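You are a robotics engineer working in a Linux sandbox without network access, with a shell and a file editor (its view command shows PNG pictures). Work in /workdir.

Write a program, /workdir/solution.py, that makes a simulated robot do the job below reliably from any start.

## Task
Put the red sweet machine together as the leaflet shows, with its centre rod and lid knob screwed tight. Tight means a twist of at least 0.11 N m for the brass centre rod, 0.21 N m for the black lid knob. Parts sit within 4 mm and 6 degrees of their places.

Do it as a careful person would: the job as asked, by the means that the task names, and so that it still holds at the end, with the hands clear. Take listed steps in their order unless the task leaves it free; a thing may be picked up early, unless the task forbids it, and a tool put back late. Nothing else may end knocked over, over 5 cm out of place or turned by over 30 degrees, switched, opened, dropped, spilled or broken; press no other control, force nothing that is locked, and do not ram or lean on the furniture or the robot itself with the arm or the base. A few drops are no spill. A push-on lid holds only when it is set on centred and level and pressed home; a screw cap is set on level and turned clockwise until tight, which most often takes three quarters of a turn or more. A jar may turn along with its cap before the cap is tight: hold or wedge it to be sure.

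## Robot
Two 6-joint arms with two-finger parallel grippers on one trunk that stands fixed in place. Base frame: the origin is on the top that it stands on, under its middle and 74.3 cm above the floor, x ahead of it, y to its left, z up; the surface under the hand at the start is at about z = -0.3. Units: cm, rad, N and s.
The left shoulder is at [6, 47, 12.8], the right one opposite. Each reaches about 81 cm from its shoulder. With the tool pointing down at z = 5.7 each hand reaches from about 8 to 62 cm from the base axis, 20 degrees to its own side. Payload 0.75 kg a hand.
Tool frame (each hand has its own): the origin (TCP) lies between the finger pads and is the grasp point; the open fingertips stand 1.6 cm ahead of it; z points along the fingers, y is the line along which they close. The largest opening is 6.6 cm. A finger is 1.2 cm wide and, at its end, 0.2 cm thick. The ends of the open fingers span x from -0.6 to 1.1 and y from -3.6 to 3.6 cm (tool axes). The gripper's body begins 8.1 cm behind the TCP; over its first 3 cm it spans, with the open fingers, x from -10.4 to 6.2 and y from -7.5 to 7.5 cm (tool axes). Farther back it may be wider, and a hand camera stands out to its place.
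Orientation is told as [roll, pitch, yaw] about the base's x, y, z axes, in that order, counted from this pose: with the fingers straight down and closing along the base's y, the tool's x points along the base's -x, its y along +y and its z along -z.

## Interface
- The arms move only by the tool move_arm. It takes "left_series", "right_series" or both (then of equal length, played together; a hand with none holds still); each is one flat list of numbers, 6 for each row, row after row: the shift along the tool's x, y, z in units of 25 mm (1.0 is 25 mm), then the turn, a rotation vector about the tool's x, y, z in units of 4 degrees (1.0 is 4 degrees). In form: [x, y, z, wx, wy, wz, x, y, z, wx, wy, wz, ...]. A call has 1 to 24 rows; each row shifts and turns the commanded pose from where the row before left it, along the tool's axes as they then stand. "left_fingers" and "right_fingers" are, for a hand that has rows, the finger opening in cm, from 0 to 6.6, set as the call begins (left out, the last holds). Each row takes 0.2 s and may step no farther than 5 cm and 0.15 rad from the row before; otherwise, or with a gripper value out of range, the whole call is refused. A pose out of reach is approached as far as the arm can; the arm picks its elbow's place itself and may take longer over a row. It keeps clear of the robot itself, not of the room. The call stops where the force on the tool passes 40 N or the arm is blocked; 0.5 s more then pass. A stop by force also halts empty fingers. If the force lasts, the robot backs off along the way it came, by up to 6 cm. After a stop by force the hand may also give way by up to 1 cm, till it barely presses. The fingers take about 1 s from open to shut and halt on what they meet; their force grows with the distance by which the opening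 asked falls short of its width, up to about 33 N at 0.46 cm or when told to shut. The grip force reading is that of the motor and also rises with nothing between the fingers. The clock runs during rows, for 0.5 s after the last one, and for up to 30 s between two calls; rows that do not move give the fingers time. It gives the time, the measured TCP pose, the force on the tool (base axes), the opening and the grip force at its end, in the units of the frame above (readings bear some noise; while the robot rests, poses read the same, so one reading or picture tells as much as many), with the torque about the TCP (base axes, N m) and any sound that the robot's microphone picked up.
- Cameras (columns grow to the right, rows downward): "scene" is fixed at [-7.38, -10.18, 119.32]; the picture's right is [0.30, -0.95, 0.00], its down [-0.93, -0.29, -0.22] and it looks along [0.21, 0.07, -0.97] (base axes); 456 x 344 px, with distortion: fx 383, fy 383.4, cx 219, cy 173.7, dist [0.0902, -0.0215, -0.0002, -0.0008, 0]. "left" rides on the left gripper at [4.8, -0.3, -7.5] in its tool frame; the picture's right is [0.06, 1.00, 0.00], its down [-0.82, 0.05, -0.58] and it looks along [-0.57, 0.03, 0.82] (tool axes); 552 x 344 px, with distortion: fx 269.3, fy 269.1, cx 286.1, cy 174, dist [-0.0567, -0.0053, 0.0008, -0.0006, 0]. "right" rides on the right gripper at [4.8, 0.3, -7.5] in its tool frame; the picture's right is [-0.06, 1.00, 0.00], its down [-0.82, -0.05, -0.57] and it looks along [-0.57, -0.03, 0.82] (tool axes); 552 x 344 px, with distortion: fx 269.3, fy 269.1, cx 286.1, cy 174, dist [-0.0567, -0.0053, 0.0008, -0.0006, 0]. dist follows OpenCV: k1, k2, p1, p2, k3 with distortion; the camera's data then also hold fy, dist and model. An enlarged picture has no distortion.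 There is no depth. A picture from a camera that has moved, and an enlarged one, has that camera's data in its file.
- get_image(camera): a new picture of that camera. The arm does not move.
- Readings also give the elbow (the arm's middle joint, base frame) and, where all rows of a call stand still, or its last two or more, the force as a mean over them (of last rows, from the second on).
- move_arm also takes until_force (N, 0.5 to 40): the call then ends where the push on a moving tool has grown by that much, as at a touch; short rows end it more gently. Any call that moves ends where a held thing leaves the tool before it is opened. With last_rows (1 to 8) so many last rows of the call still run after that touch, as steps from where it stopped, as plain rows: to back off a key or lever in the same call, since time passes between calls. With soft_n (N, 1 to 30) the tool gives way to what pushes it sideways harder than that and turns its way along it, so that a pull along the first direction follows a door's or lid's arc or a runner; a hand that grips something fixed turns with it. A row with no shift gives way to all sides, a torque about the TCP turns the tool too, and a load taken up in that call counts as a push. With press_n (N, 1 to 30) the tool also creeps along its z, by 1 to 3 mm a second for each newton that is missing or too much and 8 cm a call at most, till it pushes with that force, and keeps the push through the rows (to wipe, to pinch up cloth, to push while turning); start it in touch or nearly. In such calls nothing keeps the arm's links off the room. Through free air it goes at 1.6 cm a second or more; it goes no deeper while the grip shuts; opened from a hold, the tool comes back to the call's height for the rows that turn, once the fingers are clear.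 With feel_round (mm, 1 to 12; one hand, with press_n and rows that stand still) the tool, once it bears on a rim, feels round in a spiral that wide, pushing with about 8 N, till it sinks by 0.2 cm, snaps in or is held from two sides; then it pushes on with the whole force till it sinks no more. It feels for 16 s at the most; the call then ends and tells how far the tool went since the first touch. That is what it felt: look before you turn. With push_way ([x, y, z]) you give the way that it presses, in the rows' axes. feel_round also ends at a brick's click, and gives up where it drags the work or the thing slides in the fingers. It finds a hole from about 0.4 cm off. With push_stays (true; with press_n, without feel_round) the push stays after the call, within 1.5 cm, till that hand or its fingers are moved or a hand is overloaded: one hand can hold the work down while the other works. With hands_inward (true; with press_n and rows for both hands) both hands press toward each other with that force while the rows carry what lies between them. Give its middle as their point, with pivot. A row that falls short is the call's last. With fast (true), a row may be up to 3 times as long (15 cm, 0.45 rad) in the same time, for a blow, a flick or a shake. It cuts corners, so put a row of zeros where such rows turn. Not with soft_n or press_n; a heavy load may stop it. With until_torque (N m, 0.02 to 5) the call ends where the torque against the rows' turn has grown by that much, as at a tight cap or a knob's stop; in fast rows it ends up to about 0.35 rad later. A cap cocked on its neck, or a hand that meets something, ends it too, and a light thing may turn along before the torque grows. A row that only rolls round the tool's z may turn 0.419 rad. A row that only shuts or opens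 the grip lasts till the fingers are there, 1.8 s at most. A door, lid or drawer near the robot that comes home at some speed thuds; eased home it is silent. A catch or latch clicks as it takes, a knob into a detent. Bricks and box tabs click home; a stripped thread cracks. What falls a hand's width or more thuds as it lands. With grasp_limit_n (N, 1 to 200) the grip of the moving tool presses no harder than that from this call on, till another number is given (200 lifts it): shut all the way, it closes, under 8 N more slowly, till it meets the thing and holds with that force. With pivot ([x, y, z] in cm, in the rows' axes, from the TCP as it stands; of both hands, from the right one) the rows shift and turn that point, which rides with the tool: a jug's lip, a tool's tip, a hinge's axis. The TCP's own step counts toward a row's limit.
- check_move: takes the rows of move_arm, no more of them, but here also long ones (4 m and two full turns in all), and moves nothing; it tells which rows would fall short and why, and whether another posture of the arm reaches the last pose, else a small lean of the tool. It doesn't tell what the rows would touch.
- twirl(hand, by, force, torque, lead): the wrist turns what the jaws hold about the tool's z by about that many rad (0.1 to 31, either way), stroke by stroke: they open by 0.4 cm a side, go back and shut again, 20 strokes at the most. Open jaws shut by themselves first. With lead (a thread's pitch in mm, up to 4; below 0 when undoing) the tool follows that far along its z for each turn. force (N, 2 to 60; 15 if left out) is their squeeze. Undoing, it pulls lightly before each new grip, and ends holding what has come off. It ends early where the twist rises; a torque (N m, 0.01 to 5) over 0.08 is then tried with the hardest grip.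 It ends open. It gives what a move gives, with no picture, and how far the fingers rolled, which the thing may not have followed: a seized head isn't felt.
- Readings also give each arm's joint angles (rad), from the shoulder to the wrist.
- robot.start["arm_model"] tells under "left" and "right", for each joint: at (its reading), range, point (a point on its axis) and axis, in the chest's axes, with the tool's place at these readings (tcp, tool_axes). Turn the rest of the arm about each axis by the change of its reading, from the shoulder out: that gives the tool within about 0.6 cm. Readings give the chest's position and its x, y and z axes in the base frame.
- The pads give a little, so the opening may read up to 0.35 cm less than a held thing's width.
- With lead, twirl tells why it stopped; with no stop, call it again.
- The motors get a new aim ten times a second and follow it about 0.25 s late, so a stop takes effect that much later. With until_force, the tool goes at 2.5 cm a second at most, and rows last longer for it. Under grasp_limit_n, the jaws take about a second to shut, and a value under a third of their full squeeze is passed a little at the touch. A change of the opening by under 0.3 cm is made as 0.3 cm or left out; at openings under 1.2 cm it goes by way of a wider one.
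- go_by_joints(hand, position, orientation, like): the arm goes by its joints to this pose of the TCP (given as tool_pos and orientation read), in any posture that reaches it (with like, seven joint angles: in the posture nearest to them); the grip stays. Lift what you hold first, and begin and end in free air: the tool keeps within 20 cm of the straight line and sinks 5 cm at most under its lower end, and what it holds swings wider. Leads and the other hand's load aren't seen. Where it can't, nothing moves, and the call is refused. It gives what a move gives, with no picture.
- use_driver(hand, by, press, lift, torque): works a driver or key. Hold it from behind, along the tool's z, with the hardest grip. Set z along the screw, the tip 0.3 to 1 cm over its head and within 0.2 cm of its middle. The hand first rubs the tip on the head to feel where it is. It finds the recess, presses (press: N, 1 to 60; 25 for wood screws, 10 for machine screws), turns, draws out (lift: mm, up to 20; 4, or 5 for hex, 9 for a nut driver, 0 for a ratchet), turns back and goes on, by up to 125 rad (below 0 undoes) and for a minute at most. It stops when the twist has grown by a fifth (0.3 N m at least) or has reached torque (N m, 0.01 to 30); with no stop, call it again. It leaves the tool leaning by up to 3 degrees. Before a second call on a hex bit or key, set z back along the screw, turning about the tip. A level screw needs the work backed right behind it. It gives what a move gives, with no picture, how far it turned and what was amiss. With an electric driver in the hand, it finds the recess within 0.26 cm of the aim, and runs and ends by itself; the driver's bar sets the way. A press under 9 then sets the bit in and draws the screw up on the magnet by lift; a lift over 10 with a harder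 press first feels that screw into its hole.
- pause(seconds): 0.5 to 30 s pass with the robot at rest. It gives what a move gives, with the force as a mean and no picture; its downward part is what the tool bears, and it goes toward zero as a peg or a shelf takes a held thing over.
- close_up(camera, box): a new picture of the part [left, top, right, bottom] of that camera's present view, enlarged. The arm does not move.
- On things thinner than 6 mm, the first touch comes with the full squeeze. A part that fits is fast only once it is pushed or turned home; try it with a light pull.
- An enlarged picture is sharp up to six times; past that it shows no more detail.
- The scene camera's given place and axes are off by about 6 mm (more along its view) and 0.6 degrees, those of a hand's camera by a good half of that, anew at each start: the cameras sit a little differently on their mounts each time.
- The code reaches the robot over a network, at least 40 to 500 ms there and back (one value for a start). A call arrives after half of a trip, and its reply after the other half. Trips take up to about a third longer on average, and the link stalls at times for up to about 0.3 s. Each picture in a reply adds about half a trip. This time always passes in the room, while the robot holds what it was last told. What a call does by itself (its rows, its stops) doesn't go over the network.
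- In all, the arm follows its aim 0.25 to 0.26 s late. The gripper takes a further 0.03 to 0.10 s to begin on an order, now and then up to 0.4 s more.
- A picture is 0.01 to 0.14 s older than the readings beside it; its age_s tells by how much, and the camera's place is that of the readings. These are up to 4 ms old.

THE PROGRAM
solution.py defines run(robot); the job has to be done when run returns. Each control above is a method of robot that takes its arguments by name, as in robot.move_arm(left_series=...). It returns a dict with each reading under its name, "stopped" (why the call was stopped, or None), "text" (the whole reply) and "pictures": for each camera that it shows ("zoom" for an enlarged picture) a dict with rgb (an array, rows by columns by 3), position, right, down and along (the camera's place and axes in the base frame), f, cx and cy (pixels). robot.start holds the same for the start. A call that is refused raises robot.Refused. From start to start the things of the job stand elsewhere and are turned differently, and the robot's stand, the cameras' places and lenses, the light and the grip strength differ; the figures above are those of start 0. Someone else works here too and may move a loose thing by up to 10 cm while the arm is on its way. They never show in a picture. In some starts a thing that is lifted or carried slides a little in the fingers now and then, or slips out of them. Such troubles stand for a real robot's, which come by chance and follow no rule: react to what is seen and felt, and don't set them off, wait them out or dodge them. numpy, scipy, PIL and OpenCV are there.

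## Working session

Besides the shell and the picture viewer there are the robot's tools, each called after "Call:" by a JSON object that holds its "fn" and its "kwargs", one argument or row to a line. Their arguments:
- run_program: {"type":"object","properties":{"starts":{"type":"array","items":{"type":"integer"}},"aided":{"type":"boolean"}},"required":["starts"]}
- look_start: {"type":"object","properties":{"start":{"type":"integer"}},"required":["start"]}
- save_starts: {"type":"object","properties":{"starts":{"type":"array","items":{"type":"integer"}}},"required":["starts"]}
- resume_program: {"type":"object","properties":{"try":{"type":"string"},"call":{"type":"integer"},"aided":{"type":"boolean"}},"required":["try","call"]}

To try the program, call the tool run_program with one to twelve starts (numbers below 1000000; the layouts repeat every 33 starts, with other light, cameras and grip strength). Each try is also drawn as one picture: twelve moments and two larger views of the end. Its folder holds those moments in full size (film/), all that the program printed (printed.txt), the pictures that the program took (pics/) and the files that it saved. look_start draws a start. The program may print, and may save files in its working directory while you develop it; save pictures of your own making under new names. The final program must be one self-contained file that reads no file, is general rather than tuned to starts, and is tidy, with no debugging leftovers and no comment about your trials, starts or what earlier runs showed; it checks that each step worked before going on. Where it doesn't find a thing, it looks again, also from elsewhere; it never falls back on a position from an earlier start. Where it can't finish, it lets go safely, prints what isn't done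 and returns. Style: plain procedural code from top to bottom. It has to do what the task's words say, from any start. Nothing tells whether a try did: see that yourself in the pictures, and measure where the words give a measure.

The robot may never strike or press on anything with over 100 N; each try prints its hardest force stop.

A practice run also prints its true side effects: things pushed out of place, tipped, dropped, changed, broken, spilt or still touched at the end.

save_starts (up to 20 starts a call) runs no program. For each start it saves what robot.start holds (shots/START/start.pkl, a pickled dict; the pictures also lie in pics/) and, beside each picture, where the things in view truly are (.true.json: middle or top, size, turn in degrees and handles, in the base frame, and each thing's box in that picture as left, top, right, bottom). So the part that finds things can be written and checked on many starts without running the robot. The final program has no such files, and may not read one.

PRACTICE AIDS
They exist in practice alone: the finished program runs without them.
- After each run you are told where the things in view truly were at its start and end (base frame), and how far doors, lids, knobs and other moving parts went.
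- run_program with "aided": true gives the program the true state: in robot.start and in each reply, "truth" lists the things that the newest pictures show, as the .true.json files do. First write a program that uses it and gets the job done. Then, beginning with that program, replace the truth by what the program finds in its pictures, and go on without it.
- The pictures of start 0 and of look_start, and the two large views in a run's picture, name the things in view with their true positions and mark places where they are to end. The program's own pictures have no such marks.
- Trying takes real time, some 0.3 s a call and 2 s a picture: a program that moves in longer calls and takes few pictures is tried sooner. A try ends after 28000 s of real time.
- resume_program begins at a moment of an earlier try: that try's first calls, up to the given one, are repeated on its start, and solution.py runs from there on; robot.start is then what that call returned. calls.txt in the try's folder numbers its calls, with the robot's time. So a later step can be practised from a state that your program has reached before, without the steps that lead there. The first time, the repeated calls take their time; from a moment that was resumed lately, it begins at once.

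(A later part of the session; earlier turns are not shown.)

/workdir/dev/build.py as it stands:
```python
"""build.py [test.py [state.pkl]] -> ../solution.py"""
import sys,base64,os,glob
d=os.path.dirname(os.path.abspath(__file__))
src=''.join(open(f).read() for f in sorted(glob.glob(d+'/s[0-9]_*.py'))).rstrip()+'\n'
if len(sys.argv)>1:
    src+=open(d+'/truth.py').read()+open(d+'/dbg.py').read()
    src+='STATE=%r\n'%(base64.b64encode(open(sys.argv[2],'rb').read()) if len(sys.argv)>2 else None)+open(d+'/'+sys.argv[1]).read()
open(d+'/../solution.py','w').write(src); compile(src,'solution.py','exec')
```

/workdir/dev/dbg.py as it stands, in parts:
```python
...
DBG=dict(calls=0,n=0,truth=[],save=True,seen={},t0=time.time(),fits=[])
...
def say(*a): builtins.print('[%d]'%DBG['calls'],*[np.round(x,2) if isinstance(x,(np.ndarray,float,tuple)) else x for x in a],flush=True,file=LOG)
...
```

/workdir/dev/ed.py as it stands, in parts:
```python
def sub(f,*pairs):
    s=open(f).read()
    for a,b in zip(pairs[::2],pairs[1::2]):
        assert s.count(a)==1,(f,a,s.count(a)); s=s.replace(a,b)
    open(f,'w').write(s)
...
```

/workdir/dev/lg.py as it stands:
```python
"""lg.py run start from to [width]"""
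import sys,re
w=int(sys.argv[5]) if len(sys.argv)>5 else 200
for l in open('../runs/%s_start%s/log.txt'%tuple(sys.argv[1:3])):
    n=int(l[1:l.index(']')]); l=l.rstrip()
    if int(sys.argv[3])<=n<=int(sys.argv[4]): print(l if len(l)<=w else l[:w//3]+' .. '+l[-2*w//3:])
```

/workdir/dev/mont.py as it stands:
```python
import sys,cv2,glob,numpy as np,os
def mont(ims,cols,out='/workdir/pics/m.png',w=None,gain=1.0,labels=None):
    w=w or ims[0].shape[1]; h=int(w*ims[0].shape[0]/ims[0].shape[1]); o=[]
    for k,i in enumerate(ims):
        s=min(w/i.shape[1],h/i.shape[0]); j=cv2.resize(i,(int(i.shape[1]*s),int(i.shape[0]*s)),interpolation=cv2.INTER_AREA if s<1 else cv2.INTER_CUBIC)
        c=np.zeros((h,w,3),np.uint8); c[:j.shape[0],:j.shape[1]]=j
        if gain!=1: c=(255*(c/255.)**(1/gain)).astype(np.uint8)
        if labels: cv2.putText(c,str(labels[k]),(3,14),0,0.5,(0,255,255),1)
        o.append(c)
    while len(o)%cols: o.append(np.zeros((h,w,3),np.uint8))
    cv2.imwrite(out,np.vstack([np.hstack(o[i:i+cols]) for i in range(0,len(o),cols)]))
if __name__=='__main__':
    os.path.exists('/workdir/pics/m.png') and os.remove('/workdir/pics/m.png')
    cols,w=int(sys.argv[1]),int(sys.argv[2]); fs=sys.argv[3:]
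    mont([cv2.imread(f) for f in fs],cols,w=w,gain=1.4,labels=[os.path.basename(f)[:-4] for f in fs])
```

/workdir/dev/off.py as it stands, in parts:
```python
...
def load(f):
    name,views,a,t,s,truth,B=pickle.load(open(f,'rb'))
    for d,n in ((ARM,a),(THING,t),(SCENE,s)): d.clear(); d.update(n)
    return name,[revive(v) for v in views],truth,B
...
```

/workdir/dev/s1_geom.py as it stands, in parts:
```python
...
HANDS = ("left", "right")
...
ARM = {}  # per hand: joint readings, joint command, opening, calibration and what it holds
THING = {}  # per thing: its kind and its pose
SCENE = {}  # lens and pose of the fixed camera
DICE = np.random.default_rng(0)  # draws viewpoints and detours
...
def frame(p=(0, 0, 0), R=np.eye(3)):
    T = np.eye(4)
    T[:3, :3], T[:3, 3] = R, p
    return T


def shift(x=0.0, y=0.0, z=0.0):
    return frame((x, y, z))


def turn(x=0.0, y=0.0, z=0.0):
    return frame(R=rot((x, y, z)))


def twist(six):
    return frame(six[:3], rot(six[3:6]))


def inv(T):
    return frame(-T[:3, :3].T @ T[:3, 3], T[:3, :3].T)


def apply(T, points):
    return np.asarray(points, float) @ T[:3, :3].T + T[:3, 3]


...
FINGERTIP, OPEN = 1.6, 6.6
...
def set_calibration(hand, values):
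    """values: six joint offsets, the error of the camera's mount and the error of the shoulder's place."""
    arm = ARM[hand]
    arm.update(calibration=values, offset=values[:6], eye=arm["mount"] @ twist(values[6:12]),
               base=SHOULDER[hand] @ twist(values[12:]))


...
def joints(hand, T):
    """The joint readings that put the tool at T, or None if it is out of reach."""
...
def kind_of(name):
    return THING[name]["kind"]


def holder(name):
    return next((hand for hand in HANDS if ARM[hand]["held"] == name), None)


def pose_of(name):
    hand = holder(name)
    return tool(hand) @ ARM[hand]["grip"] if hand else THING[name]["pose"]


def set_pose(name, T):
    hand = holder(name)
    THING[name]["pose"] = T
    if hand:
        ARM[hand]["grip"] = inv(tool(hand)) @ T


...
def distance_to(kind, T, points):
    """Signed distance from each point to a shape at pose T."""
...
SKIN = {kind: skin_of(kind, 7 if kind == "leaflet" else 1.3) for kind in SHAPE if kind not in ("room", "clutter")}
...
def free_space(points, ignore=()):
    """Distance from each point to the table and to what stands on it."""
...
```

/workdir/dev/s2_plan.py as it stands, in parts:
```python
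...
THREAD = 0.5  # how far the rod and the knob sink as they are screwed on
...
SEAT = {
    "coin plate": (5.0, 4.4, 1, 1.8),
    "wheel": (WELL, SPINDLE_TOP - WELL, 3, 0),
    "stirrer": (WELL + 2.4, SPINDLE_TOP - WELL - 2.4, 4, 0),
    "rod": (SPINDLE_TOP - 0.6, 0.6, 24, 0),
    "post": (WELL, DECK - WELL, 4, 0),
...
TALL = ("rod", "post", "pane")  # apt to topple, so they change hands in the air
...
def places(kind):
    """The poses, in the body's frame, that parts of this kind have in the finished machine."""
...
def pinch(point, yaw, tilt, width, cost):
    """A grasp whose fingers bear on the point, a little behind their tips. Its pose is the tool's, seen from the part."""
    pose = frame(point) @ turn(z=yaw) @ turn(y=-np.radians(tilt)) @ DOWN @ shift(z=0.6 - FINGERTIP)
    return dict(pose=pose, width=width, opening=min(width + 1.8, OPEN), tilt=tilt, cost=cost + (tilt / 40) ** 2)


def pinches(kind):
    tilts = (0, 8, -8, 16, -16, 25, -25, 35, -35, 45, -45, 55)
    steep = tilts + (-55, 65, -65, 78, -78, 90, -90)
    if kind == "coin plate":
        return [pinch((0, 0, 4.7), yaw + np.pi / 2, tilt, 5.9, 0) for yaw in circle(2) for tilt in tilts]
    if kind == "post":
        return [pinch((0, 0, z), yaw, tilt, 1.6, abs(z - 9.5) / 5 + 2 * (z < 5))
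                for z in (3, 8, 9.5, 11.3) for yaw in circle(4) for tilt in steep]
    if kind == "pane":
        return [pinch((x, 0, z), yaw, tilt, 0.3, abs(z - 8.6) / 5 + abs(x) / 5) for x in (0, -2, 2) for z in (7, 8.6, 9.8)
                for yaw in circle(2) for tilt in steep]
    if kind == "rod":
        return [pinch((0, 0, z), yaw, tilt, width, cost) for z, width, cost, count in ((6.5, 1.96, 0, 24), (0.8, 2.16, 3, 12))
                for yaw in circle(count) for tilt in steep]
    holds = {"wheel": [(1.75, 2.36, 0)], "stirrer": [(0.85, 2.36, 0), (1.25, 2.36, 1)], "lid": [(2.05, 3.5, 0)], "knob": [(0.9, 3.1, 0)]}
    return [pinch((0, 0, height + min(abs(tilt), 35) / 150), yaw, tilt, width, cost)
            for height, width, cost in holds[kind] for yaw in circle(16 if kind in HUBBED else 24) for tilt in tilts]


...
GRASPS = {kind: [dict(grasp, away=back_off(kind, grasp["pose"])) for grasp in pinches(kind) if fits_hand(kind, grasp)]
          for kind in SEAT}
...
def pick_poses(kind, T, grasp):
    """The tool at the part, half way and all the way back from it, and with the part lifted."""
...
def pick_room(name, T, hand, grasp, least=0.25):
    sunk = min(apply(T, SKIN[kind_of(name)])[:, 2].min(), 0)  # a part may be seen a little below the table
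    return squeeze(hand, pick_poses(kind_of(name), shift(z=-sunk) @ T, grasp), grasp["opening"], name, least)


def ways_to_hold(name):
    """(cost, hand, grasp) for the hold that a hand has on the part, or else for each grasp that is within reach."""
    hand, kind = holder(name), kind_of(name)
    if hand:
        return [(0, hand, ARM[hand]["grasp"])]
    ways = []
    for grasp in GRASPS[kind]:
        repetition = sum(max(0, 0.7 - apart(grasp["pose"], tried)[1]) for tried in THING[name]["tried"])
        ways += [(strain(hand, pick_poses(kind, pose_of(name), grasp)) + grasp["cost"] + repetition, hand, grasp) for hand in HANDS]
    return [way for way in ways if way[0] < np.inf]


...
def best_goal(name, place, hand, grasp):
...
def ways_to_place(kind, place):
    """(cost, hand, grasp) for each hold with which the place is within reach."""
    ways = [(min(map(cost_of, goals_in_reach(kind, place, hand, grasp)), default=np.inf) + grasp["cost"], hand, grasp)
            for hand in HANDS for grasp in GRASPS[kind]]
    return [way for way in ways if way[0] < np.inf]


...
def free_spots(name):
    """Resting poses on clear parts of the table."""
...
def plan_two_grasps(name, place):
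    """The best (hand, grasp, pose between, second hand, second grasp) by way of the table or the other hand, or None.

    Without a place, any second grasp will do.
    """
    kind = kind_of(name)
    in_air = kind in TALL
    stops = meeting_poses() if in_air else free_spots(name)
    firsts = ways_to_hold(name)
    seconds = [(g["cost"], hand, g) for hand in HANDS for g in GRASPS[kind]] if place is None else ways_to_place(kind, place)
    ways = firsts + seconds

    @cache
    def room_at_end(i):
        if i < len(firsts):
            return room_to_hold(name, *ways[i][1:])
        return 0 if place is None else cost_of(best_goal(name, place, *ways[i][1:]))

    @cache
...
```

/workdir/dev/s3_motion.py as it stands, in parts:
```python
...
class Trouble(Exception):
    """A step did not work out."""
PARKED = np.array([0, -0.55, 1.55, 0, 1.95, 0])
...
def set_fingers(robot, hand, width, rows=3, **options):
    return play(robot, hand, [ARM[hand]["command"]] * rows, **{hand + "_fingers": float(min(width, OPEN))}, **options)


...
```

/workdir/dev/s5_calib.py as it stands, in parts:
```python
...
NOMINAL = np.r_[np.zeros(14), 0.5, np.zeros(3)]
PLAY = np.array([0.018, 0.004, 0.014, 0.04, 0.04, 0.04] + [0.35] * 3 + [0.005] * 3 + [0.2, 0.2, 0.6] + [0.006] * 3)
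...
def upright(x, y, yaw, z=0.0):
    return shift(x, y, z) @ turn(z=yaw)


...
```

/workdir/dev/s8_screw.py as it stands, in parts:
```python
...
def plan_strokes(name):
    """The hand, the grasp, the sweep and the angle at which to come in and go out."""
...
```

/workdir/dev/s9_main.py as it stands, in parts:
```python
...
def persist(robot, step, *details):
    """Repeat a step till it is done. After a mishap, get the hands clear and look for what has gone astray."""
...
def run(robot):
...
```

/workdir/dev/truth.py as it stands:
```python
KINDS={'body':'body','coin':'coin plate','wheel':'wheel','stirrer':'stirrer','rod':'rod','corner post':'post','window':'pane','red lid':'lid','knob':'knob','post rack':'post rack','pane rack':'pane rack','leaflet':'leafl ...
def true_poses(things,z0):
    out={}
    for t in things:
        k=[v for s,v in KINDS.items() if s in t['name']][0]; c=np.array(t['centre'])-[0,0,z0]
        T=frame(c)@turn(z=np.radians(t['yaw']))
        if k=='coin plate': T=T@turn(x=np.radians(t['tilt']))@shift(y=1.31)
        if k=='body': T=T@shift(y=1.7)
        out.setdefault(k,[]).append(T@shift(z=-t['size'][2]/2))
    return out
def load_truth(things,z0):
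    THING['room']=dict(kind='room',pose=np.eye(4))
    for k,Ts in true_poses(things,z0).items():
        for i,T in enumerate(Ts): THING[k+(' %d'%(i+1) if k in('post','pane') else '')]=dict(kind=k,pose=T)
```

```bash
cd /workdir/dev; cat ed.py; cat > b.py <<'E'
from ed import *
sub('s2_plan.py','''        return [pinch((x, 0, z), yaw, tilt, 0.3, abs(z - 8.6) / 5 + abs(x) / 5) for x in (0, -2, 2) for z in (7, 8.6, 9.8)
                for yaw in circle(2) for tilt in steep]''','''        return [pinch((x, 0, z), yaw, tilt, 0.3, abs(z - 8.6) / 5 + x * x / 10)
                for x in (0, -2, 2, -3.5, 3.5) for z in (7, 8.6, 9.8) for yaw in circle(2) for tilt in steep]''')
sub('s2_plan.py','''    Without a place, any second grasp will do.
''','''    Without a place, any second grasp will do, but one from the side leaves the most room for a third.
''','''    seconds = [(g["cost"], hand, g) for hand in HANDS for g in GRASPS[kind]] if place is None else ways_to_place(kind, place)
''','''    if place is None:
        seconds = [(DICE.uniform(0, 1) + in_air * (3 - abs(g["tilt"]) / 30), hand, g) for hand in HANDS for g in GRASPS[kind]]
    else:
        seconds = ways_to_place(kind, place)
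''')
E
python3 b.py
cat > plan_only.py <<'E'
"""plan_only.py starts... : planning alone, with random arm errors and shoves; parts are teleported"""
import json,time,sys,glob,pickle,traceback,os
for f in sorted(glob.glob('s[0-9]_*.py'))+['truth.py']: exec(compile(open(f).read(),f,'exec'))
LOG=[]
def park(robot,hand): ARM[hand]['q']=PARKED; ARM[hand]['width']=ARM[hand]['width'] if ARM[hand]['held'] else OPEN
def travel(robot,hand,q,stops=None): ARM[hand]['q']=q
def pick(robot,hand,name,grasp):
    LOG.append('%s%s%d'%(name[:2],hand[0].upper(),grasp['tilt'])+('x'*(abs(apply(grasp['pose'],(0,0,1))[0])>3)))
    T=pose_of(name); g=holder(name); THING[name]['pose']=T
    if g: ARM[g]['held']=None; park(robot,g)
    else: THING[name]['home']=T
    ARM[hand].update(q=joints(hand,pick_poses(kind_of(name),T,grasp)[0 if g else 3]),held=name,grip=inv(grasp['pose']),grasp=grasp,width=grasp['width'])
def carry_over(robot,hand,place):
    b=best_goal(ARM[hand]['held'],place,hand,ARM[hand]['grasp'])
    if not b: raise Trouble('hold no good')
    if b[0]>2.5: LOG.append('(%.1f)'%b[0])
    return b[1]
def measure_hold(*a): pass
def insert(*a): pass
def release(robot,hand): ARM[hand]['held']=None; park(robot,hand)
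def set_down(robot,hand,spot): n=ARM[hand]['held']; release(robot,hand); set_pose(n,spot); LOG.append('_')
def inspect(robot,hand,name,goal): THING[name].update(pose=pose_of('body')@goal@twist(DICE.normal(0,1,6)*(.05,.05,.03,.004,.004,.01)),fitted=True)
def screw_tight(robot,name):
    p=plan_strokes(name); LOG.append('[%s%d/%d]'%(p[0][0].upper(),p[1]['tilt'],len(p[2]))); THING[name]['pose']=shift(z=-THREAD)@THING[name]['pose']; return True
def find_lost_things(robot): pass
def get_clear(robot,hand): park(robot,hand)
def let_go(robot): pass
def calibrate_arms(robot): return True
def find_parts(robot):
    for h in HANDS:
        c=NOMINAL+PLAY*G.normal(0,1,18); c[14]=G.uniform(0,1.1); set_calibration(h,c)
    load_truth(th,z0); THING.setdefault('leaflet',dict(kind='leaflet',pose=upright(66,0,-np.pi/2)))
    for k in SEAT:
        for i in range(4 if k in('post','pane') else 1):
            n=k+(' %d'%(i+1))*(k in('post','pane'))
            if n not in THING: THING[n]=dict(kind=k,pose=None); THING[n]['pose']=frame(free_spots(n)[0][:3,3])
    S=shift(*G.normal(0,.3,2))
    for n,t in THING.items():
        t.update(tried=[],doubts=0)
        if n!='room' and t['pose'] is not None: t['pose']=S@t['pose']
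        if t['kind'] in SEAT: t['pose']=shift(*G.normal(0,.1,2),G.uniform(-.25,.1))@t['pose']
    for h in HANDS: park(robot,h)
    return True
def print(*a):
    if 'assembled' not in a[0]: LOG.append('\n   !!'+' '.join(map(str,a)))
for s in map(int,sys.argv[1:]):
    G=np.random.default_rng(s); l=s%33
    th=max((json.load(open('../shots/%d/pics/000_%s.true.json'%(l,c)))['things'] for c in ('scene','left','right')),key=len)
    z0=th[0]['foot_top_z'][0]; THING.clear(); t0=time.time(); LOG.clear()
    class R: start=pickle.load(open('../shots/%d/start.pkl'%l,'rb'))
    run(R); sys.stdout.write('%d/%d n=%d %ds %s\n'%(s,l,sum(x[0].isalpha() for x in LOG),time.time()-t0,' '.join(LOG))); sys.stdout.flush()
E
python3 plan_only.py 5 38 71 104
cat > a.py <<'E'
exec(open('plan_only.py').read())
a,t,s,si,c=pickle.load(open('../runs/038_start104/state_890.pkl','rb')); ARM.update(a); THING.update(t); SCENE.update(s)
for cut in (0,1):
    a,t,s,si,c=pickle.load(open('../runs/038_start104/state_890.pkl','rb')); ARM.update(a); THING.update(t); LOG.clear()
    if cut: GRASPS['pane']=[g for g in GRASPS['pane'] if abs(apply(g['pose'],(0,0,1))[0])<3]
    t0=time.time()
    for place in sorted(places('pane'), key=lambda place: -min(map(cost_of, ways_to_place('pane', place)), default=0))[2:]: persist(None,advance,'pane',place)
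    sys.stdout.write(' '.join(LOG)+' %d\n'%(time.time()-t0))
E
python3 a.py
```

```text
def sub(f,*pairs):
    s=open(f).read()
    for a,b in zip(pairs[::2],pairs[1::2]):
        assert s.count(a)==1,(f,a,s.count(a)); s=s.replace(a,b)
    open(f,'w').write(s)
def redef(f,name,new):
    """replace the top-level def"""
    import re
    s=open(f).read(); m=re.search(r'^def %s\(.*?(?=^\S|\Z)'%name,s,re.S|re.M); assert m,(f,name)
    open(f,'w').write(s[:m.start()]+(new.strip('\n')+'\n\n\n' if new else '')+s[m.end():])Traceback (most recent call last):
  File "/workdir/dev/plan_only.py", line 51, in <module>
    run(R); sys.stdout.write('%d/%d n=%d %ds %s\n'%(s,l,sum(x[0].isalpha() for x in LOG),time.time()-t0,' '.join(LOG))); sys.stdout.flush()
    ~~~^^^
  File "s9_main.py", line 62, in run
    persist(robot, advance, kind, place)
    ~~~~~~~^^^^^^^^^^^^^^^^^^^^^^^^^^^^^
  File "s9_main.py", line 30, in persist
    if step(robot, *details):
       ~~~~^^^^^^^^^^^^^^^^^
  File "s7_job.py", line 234, in advance
    pick(robot, hand, name, grasp)
    ~~~~^^^^^^^^^^^^^^^^^^^^^^^^^^
  File "/workdir/dev/plan_only.py", line 8, in pick
    LOG.append('%s%s%d'%(name[:2],hand[0].upper(),grasp['tilt'])+('x'*(abs(apply(grasp['pose'],(0,0,1))[0])>3)))
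                                                                  ~~~^^~~~~~~~~~~~~~~~~~~~~~~~~~~~~~~~~~~~~~~~
TypeError: can't multiply sequence by non-int of type 'numpy.bool'
Traceback (most recent call last):
  File "/workdir/dev/a.py", line 7, in <module>
    for place in sorted(places('pane'), key=lambda place: -min(map(cost_of, ways_to_place('pane', place)), default=0))[2:]: persist(None,advance,'pane',place)
                                                                                                                            ~~~~~~~^^^^^^^^^^^^^^^^^^^^^^^^^^^
  File "s9_main.py", line 30, in persist
    if step(robot, *details):
       ~~~~^^^^^^^^^^^^^^^^^
  File "s7_job.py", line 234, in advance
    pick(robot, hand, name, grasp)
    ~~~~^^^^^^^^^^^^^^^^^^^^^^^^^^
  File "<string>", line 8, in pick
TypeError: can't multiply sequence by non-int of type 'numpy.bool'
```

```bash
cd /workdir/dev; sed -i "s/('x'\*(abs/('x'*int(abs/" plan_only.py; (python3 a.py > o2.txt 2>&1 &); python3 plan_only.py 5 38 71 104; cat o2.txt
```

```text
5/5 n=16 16s coR-35 whR0 stL0 roR0 [R0/57] poR0 poR0 poR8 poR0 paL16 paL16 paL-25x paR25 paL-25x paR25 liR8 knR0 [R0/57]
38/5 n=16 16s coR-35 whR-8 stL0 roR0 [R0/58] poR0 poR0 poR16 poR0 paL16 paL16 paL-25x paR35 paL-25x paR35 liR8 knR0 [R0/58]
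71/5 n=15 13s coR-35 whR-8 stL0 roR0 [R0/57] poR0 poR0 poR8 poR0 paL16 paL16 paL8 paL-25x paR35 liR8 knR0 [R0/57]
104/5 n=16 15s coR-35 whR0 stL0 roR0 [R0/58] poR0 poR0 poR8 poR0 paL8 paL16 paL-25x paR35 paL-25x paR35 liR0 knR0 [R0/58]
paL-25x paR-35 paL-25x paR-35 6
paL0 paR-90 paL-90 paR8 paL8 5
```

```bash
cd /workdir/dev; cat > b.py <<'E'
from ed import *
sub('s2_plan.py','abs(z - 8.6) / 5 + x * x / 10)','abs(z - 8.6) / 5 + abs(x) / 5 + (abs(x) > 3))')
E
python3 b.py; (python3 plan_only.py $(seq 1000 1065) > o1.txt 2>&1 &) ; (python3 plan_only.py $(seq 1066 1131) > o2.txt 2>&1 &); sleep 575; wc -l o1.txt o2.txt; grep -h -B1 '!!' o1.txt o2.txt | cut -c1-200
```

```text
   47 o1.txt
   47 o2.txt
   94 total
```

```bash
cd /workdir/dev; sleep 240; wc -l o1.txt o2.txt; grep -h -B1 '!!' o1.txt o2.txt | cut -c1-200; cat o1.txt o2.txt | awk '{print $2}' | sort | uniq -c; grep -hE 'x |\(|n=1[6-9]|[LR]-?(65|78|90)' o1.txt o2.txt | cut -c1-200; cat o1.txt o2.txt | grep -oE '\[[^]]*\]$' | sort | uniq -c | sort -k2 | awk '{printf "%s%s ",$1,$2}'
```

```text
   65 o1.txt
   65 o2.txt
  130 total
     51 n=14
     77 n=15
      2 n=16
1024/1 n=15 12s coL-45 whL0 stL0 roL25 [L0/58] poR45 poR55 poR-35 poR-65 poL0 paL16 paL16 paL0 paL0 liR55 knL0 [L0/57]
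1028/5 n=16 17s coR-35 whR0 stL0 roR0 [R0/57] poR0 poR0 poR16 poR8 paL16 paL16 paL-25 paR45 paL-25x paR35 liR8 knR0 [R0/58]
1057/1 n=15 14s coL45 whL0 stL8 roL25 [L0/58] poR55 poL55 poR-35 poR-65 poL0 paL16 paL16 paL0 paL0 liR55 knL0 [L0/58]
1061/5 n=16 20s coR-35 whL8 stL8 roR0 [R0/57] poR0 poR0 poR16 poR8 paL25 paL16 paL-25 paR45 paL-25 paR45 liR8 knR8 [R8/43]
1090/1 n=15 12s coL-45 whL0 stL0 roL25 [L0/57] poR55 poR-65 poR-35 poR-65 poL0 paL25 paL16 paL8 paL8 liR55 knL0 [L0/57]
1123/1 n=15 14s coL45 whL0 stL8 roL16 [L0/58] poR45 poL55 poR-35 poR-65 poL0 paL16 paL16 paL0 paL0 liR55 knL0 [L0/58]
27[L0/57] 28[L0/58] 1[L16/19] 1[L16/25] 2[L16/26] 1[L25/20] 2[L25/22] 2[L8/23] 2[L8/24] 2[L8/25] 2[L8/26] 4[L8/27] 2[L8/28] 2[L8/29] 2[L8/30] 2[L8/31] 1[L8/32] 1[L8/33] 2[L8/34] 3[L8/35] 1[L8/36] 2[L8/37] 3[L8/38] 4[L8/39] 2[L8/40] 2[L8/41] 3[L8/43] 4[R0/57] 13[R0/58] 3[R16/20] 1[R16/23] 1[R8/40] 1[R8/43] 1[R8/44] 
```

```bash
cd /workdir/runs; grep -h "PRINT Trying" 03[4568]_*/log.txt | sed -E 's/^\[[0-9]+\] PRINT Trying again: //; s/ [1-4] / /' | cut -c1-70 | sort | uniq -c | sort -rn; grep -l "isn't where" 03[4568]_*/log.txt; grep "BODY MOVED" 038_*/log.txt | head
```

```text
     26 the pane can't be found
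     12 no grasp brings a pane to its place
     10 the right arm stopped: it fell short of its aim
     10 the lid doesn't go into its seat
     10 no grasp brings a knob to its place
      8 the pane has slid in the fingers
      7 the pane doesn't go into its seat
      6 the lid has slid in the fingers
      4 the post has slid in the fingers
      4 no clear way for the right arm
      4 no clear way for the left arm
      3 the wheel isn't where it was
      3 the wheel has slid in the fingers
      3 the rod has slid in the fingers
      3 the pane isn't in its place
      3 the lid isn't in its place
      2 the right arm stopped: row steps farther than a row can; nothing moved
      2 the post doesn't go into its seat
      2 the lid isn't where it was
      1 the stirrer has slid in the fingers
      1 the right arm stopped: stopped in row 7 (right hand): the held thing l
      1 the right arm stopped: stopped in row 6 (right hand): the held thing l
      1 the pane isn't where it was
      1 the lid has slipped out of the fingers
      1 the lid can't be made out in the fingers
      1 the left arm stopped: stopped in row 6 (left hand): the force on the t
      1 the coin plate has slid in the fingers
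      1 something is in the way of the right hand
      1 a straight move of the right hand is out of reach
      1 a straight move of the left hand is out of reach
034_start51/log.txt
035_start80/log.txt
035_start83/log.txt
036_start85/log.txt
036_start86/log.txt
036_start90/log.txt
```

```bash
cd /workdir/dev; cat > b.py <<'E'
from ed import *
sub('plan_only.py','''    for h in HANDS: park(robot,h)
    return True''','''    if os.environ.get('SHOVE'):
        for n in ('coin plate','wheel','stirrer','rod','lid','knob'):
            for _ in range(30):
                a=G.uniform(0,6.3); d=G.uniform(4,10); T=pose_of(n); C=frame(T[:3,3]*(1,1,0)); T=shift(d*np.cos(a),d*np.sin(a))@C@turn(z=G.uniform(-.6,.6))@inv(C)@T
                P=apply(T,SKIN[n]); P[:,2]=np.maximum(P[:,2],1.6)
                if free_space(P,(n,)).min()>1.5: THING[n]['pose']=T; THING[n]['at']=T[:2,3].round(0); break
    for h in HANDS: park(robot,h)
    return True''',"LOG.append('\\n   !!'+' '.join(map(str,a)))","LOG.append('\\n   !!'+' '.join(map(str,a))+str([(n,t.get('at')) for n,t in THING.items() if n in str(a)][:1])) if 'Trying' not in a[0] else LOG.append('?')")
E
python3 b.py; export SHOVE=1; (python3 plan_only.py $(seq 2000 2045) > o1.txt 2>&1 &) ; (python3 plan_only.py $(seq 2046 2091) > o2.txt 2>&1 &); sleep 578; wc -l o1.txt o2.txt; grep -h -B1 '!!' o1.txt o2.txt | cut -c1-200;  grep -hE '\(|n=1[7-9]' o1.txt o2.txt | cut -c1-200
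```

```text
  44 o1.txt
  42 o2.txt
  86 total
2014/1 n=0 0s ? ? ? ? ? ? ? ? ? ? 
   !!Stopped because no grasp brings a coin plate to its place. Not done: coin plate, wheel, stirrer, rod, post, pane, lid, knob.[('coin plate', array([34.,  2.]))]
--
2019/6 n=0 0s ? ? ? ? ? ? ? ? ? ? 
   !!Stopped because no grasp brings a coin plate to its place. Not done: coin plate, wheel, stirrer, rod, post, pane, lid, knob.[('coin plate', array([47.,  0.]))]
--
2085/6 n=0 0s ? ? ? ? ? ? ? ? ? ? 
   !!Stopped because no grasp brings a coin plate to its place. Not done: coin plate, wheel, stirrer, rod, post, pane, lid, knob.[('coin plate', array([50.,  4.]))]
   !!Stopped because no grasp brings a coin plate to its place. Not done: coin plate, wheel, stirrer, rod, post, pane, lid, knob.[('coin plate', array([34.,  2.]))]
   !!Stopped because no grasp brings a coin plate to its place. Not done: coin plate, wheel, stirrer, rod, post, pane, lid, knob.[('coin plate', array([47.,  0.]))]
   !!Stopped because no grasp brings a coin plate to its place. Not done: coin plate, wheel, stirrer, rod, post, pane, lid, knob.[('coin plate', array([50.,  4.]))]
```

```bash
cd /workdir/dev; cat e12.py; grep -h -B3 -A12 "left the tool" ../runs/03[456]_*/log.txt | grep -E "PICK|STOP|PRINT|confirm|guess" | cut -c1-170 | head -40; grep -l "left the tool" ../runs/03[456]_*/log.txt; python3 lg.py 038 99 1103 1146 160
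```

```text
# drop tests: the part is let go on purpose, to practise the recovery
DROP=[]
@wrap
def _pick(old,robot,hand,name,grasp):
    old(robot,hand,name,grasp)
    if DROP:
        mode=DROP.pop()
        if mode=='topple':
            kind=kind_of(name); saved=RESTING[kind]; RESTING[kind]=[np.eye(4)]
            spots=[s for s in free_spots(name) if 12<s[0,3]<42 and abs(s[1,3])<32]; RESTING[kind]=saved
            spots.sort(key=lambda s:apart(s,pose_of(name))[0]-4*min(9,free_space(s[None,:3,3]+(0,0,12),(name,))[0],*[distance_to(t['kind'],t['pose'],s[None,:3,3]+(0,0,1))[0] for n,t in THING.items() if n!=name and t['pose'] is not None]))
            for s in spots:
                T=shift(z=2.5)@s@turn(z=DICE.uniform(0,6.3))@turn(y=0.3)@turn(z=DICE.uniform(0,6.3))@inv(ARM[hand]['grip']); q=reach(hand,T,0.05)
                if q is not None and clearance(hand,q)>1.5 and route(hand,q): travel(robot,hand,q); break
        THING[name].update(pose=pose_of(name),lost=True); ARM[hand]['held']=None
        set_fingers(robot,hand,grasp['width']+0.5,6); say('DROPPED',name,mode,pose_of(name)[:3,3])
        raise Trouble('dropped on purpose '+mode)
def run(robot):
    robot=Spy(robot)
    try:
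        wake(robot); persist(robot,calibrate_arms); persist(robot,find_parts)
        for kind,i,mode in (('post',0,'straight'),('rod',0,'topple'),('post',1,'topple'),('pane',0,'straight')):
            DROP.append(mode); persist(robot,advance,kind,places(kind)[i]); print('ok',kind,mode)
    except Trouble as t: print('STOPPED',t)
    except Exception: builtins.print(traceback.format_exc()[-700:])
[336] STOP stopped in row 7 (right hand): the held thing left the tool; the commanded pose is now the measured one
[336] PRINT Trying again: the right arm stopped: stopped in row 7 (right hand): the held thing left the tool; the commanded pose is now the measured one
[355] guess rod 0.34@0.0 0.14@16.6 0.13@15.2 cpu 4
[360]   confirm rod True ro:0.81/122 ro:0.80/121 ro:0.79/120 ro:0.85/133 ro:0.88/137 ro:0.86/134 ro:0.85/133 ro:0.85/133 ro:0.87/136 off 0.22
[360] PICK rod right tilt 0 [0.  0.  6.5]
[1068] STOP stopped in row 6 (right hand): the held thing left the tool; the commanded pose is now the measured one
[1068] PRINT Trying again: the right arm stopped: stopped in row 6 (right hand): the held thing left the tool; the commanded pose is now the measured one
[1088] guess lid 0.36@0.8 0.15@13.5 0.14@3.5 cpu 2
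[1094]   confirm lid True li:0.93/147 li:0.93/147 li:0.93/147 li:0.87/159 li:0.88/161 li:0.87/159 li:0.61/112 li:0.61/112 li:0.87/158 off 0.15
[1094] PICK lid right tilt 8 [0.  0.  2.1]
../runs/035_start71/log.txt
[1103] PICK lid right tilt 8 [0.  0.  2.1]
[1105] look lid li:0.94/154 li:0.95/155 li:0.94/154 l .. i:0.95/155 (0.10 -0.02 0.03|-0.3 -0.0 0.1) TRUE [-10.6   41.6    1.35] yaw -23 tilt 0  err [0.2  0.01 0.1 ]
[1108] look lid li:0.83/219 li:0.81/81 li:0.82/82 li: .. .81/81 (-0.06 0.01 -0.11|0.1 -0.0 -0.2) TRUE [-10.6   41.6    1.35] yaw -23 tilt 0  err [ 0.24  0.07 -0.02]
[1111]   settled (0.01 -0.06 -0.01|0.0 0.2 0.3) from 0.05
[1112]   width 3.53
[1115] STOP stopped in row 1 (right hand): the held thing left the tool; the commanded pose is now the measured one
[1115] PRINT Trying again: the lid has slipped out of the fingers
[1138] SURVEY [ 38. -45.   0.] 3
[1138] guess lid 0.06@0.2
[1142]   confirm lid False li:0.10/18 li:0.12/20 li:0.11/19 li:0.43/83 li:0.33/65 li:0.43/83 li:0.40/78 li:0.38/75 li:0.40/78 off 1.19
[1142] guess lid 0.38@0.3
[1146]   confirm lid True li:0.95/158 li:0.94/157 li:0.94/157 li:0.89/172 li:0.88/171 li:0.87/169 li:0.89/173 li:0.89/172 li:0.90/174 off 0.22
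[1146] PICK lid right tilt 8 [0.  0.  2.1]
```

```bash
cd /workdir/dev; cat > a.py <<'E'
exec(open('off.py').read())
for s in (1,3,5,12,15,18,21,24,31,32):
    name,a,t=pickle.load(open('top%d.pkl'%s,'rb')); ARM.update(a); THING.clear(); THING.update(t)
    THING[name].setdefault('tried',[])
    T=pose_of(name); P=apply(T,SKIN[kind_of(name)])
    near=sorted((round(float(distance_to(x['kind'],x['pose'],P).min()),1),n) for n,x in THING.items() if n!=name and x['pose'] is not None)[:2]
    W=ways_to_hold(name); out=[]
    for extra,least in ((1.8,.25),(1.0,.25),(1.0,0.0),(0.8,-0.15)):
        out.append(sum(pick_room(name,T,h,dict(g,opening=g['width']+extra),least)<np.inf for c,h,g in W))
    print(s,name,T[:3,3].round(1),T[:3,2].round(2),near,len(W),out)
E
python3 a.py
```

```text
1 post 1 [ 24.8 -29.7   1.6] [-0.98  0.2  -0.06] [(6.8, 'room'), (7.6, 'post rack')] 115 [np.int64(9), np.int64(13), np.int64(13), np.int64(15)]
3 post 1 [ 35.8 -38.6   1.8] [-0.52 -0.06  0.85] [(-0.8, 'post rack'), (-0.7, 'post 2')] 179 [np.int64(46), np.int64(9), np.int64(16), np.int64(36)]
5 rod [31.6 -6.4  1.1] [-0.63  0.77  0.05] [(-0.0, 'body'), (5.5, 'post rack')] 378 [0, 0, 0, np.int64(3)]
12 post 1 [ 33.5 -18.8   1.5] [0.35 0.19 0.92] [(-1.0, 'post rack'), (1.5, 'post 2')] 160 [np.int64(19), np.int64(27), np.int64(39), np.int64(58)]
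15 post 4 [32.3 -8.8  2.7] [-0.37  0.93 -0.  ] [(-0.2, 'post rack'), (0.1, 'body')] 141 [1, 1, 1, np.int64(5)]
18 post 2 [ 26.9 -17.4   0.8] [ 0.18 -0.94  0.29] [(0.2, 'post rack'), (0.9, 'post 4')] 168 [np.int64(4), np.int64(4), np.int64(5), np.int64(5)]
21 post 2 [34.3 -0.4  1.4] [-0.57 -0.82 -0.04] [(-0.1, 'body'), (3.2, 'post rack')] 126 [0, np.int64(3), np.int64(4), np.int64(6)]
24 rod [37.5 -6.7  1.2] [ 0.14 -0.94  0.31] [(0.2, 'post rack'), (3.2, 'post 3')] 344 [np.int64(9), np.int64(12), np.int64(14), np.int64(21)]
31 post 3 [19.6 -7.8  0.7] [-0.1  -0.99  0.06] [(0.0, 'post rack'), (1.9, 'coin plate')] 162 [0, 0, 0, 0]
32 post 3 [37.7  0.9  1.5] [ 0.27  0.96 -0.04] [(0.4, 'knob'), (3.9, 'body')] 129 [np.int64(1), np.int64(3), np.int64(6), np.int64(10)]
```

```bash
cd /workdir/dev; cat > b.py <<'E'
from ed import *
sub('s2_plan.py','''    for grasp in GRASPS[kind]:
        repetition =''','''    for grasp in GRASPS[kind]:
        if kind in TALL and pose_of(name)[2, 2] < 0.9:  # a toppled part often lies close to something
            grasp = dict(grasp, opening=grasp["width"] + 1)
        repetition =''')
E
python3 b.py
cat > e13.py <<'E'
# whole job, with some parts let go on purpose just after lifting
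PICKS={}
@wrap
def _pick(old,robot,hand,name,grasp):
    fresh=not holder(name) and name not in PICKS
    old(robot,hand,name,grasp)
    if fresh:
        PICKS[name]=1; k=kind_of(name); n=sum(kind_of(x)==k for x in PICKS)
        if (k,n) in (('post',1),('post',3),('pane',4),('rod',1)):
            THING[name].update(pose=pose_of(name),lost=True); ARM[hand]['held']=None
            set_fingers(robot,hand,grasp['width']+0.3,6); say('DROPPED',name,pose_of(name)[:3,3])
            raise Trouble('drop '+name)
@wrap
def _find_lost_things(old,*a):
    try: return old(*a)
    except Trouble as t:
        DBG['nf']=DBG.get('nf',0)+("can't be found" in str(t))
        if DBG['nf']>1: raise RuntimeError(str(t))
        raise
E
python3 build.py e13.py
```

```text
(no output)
```

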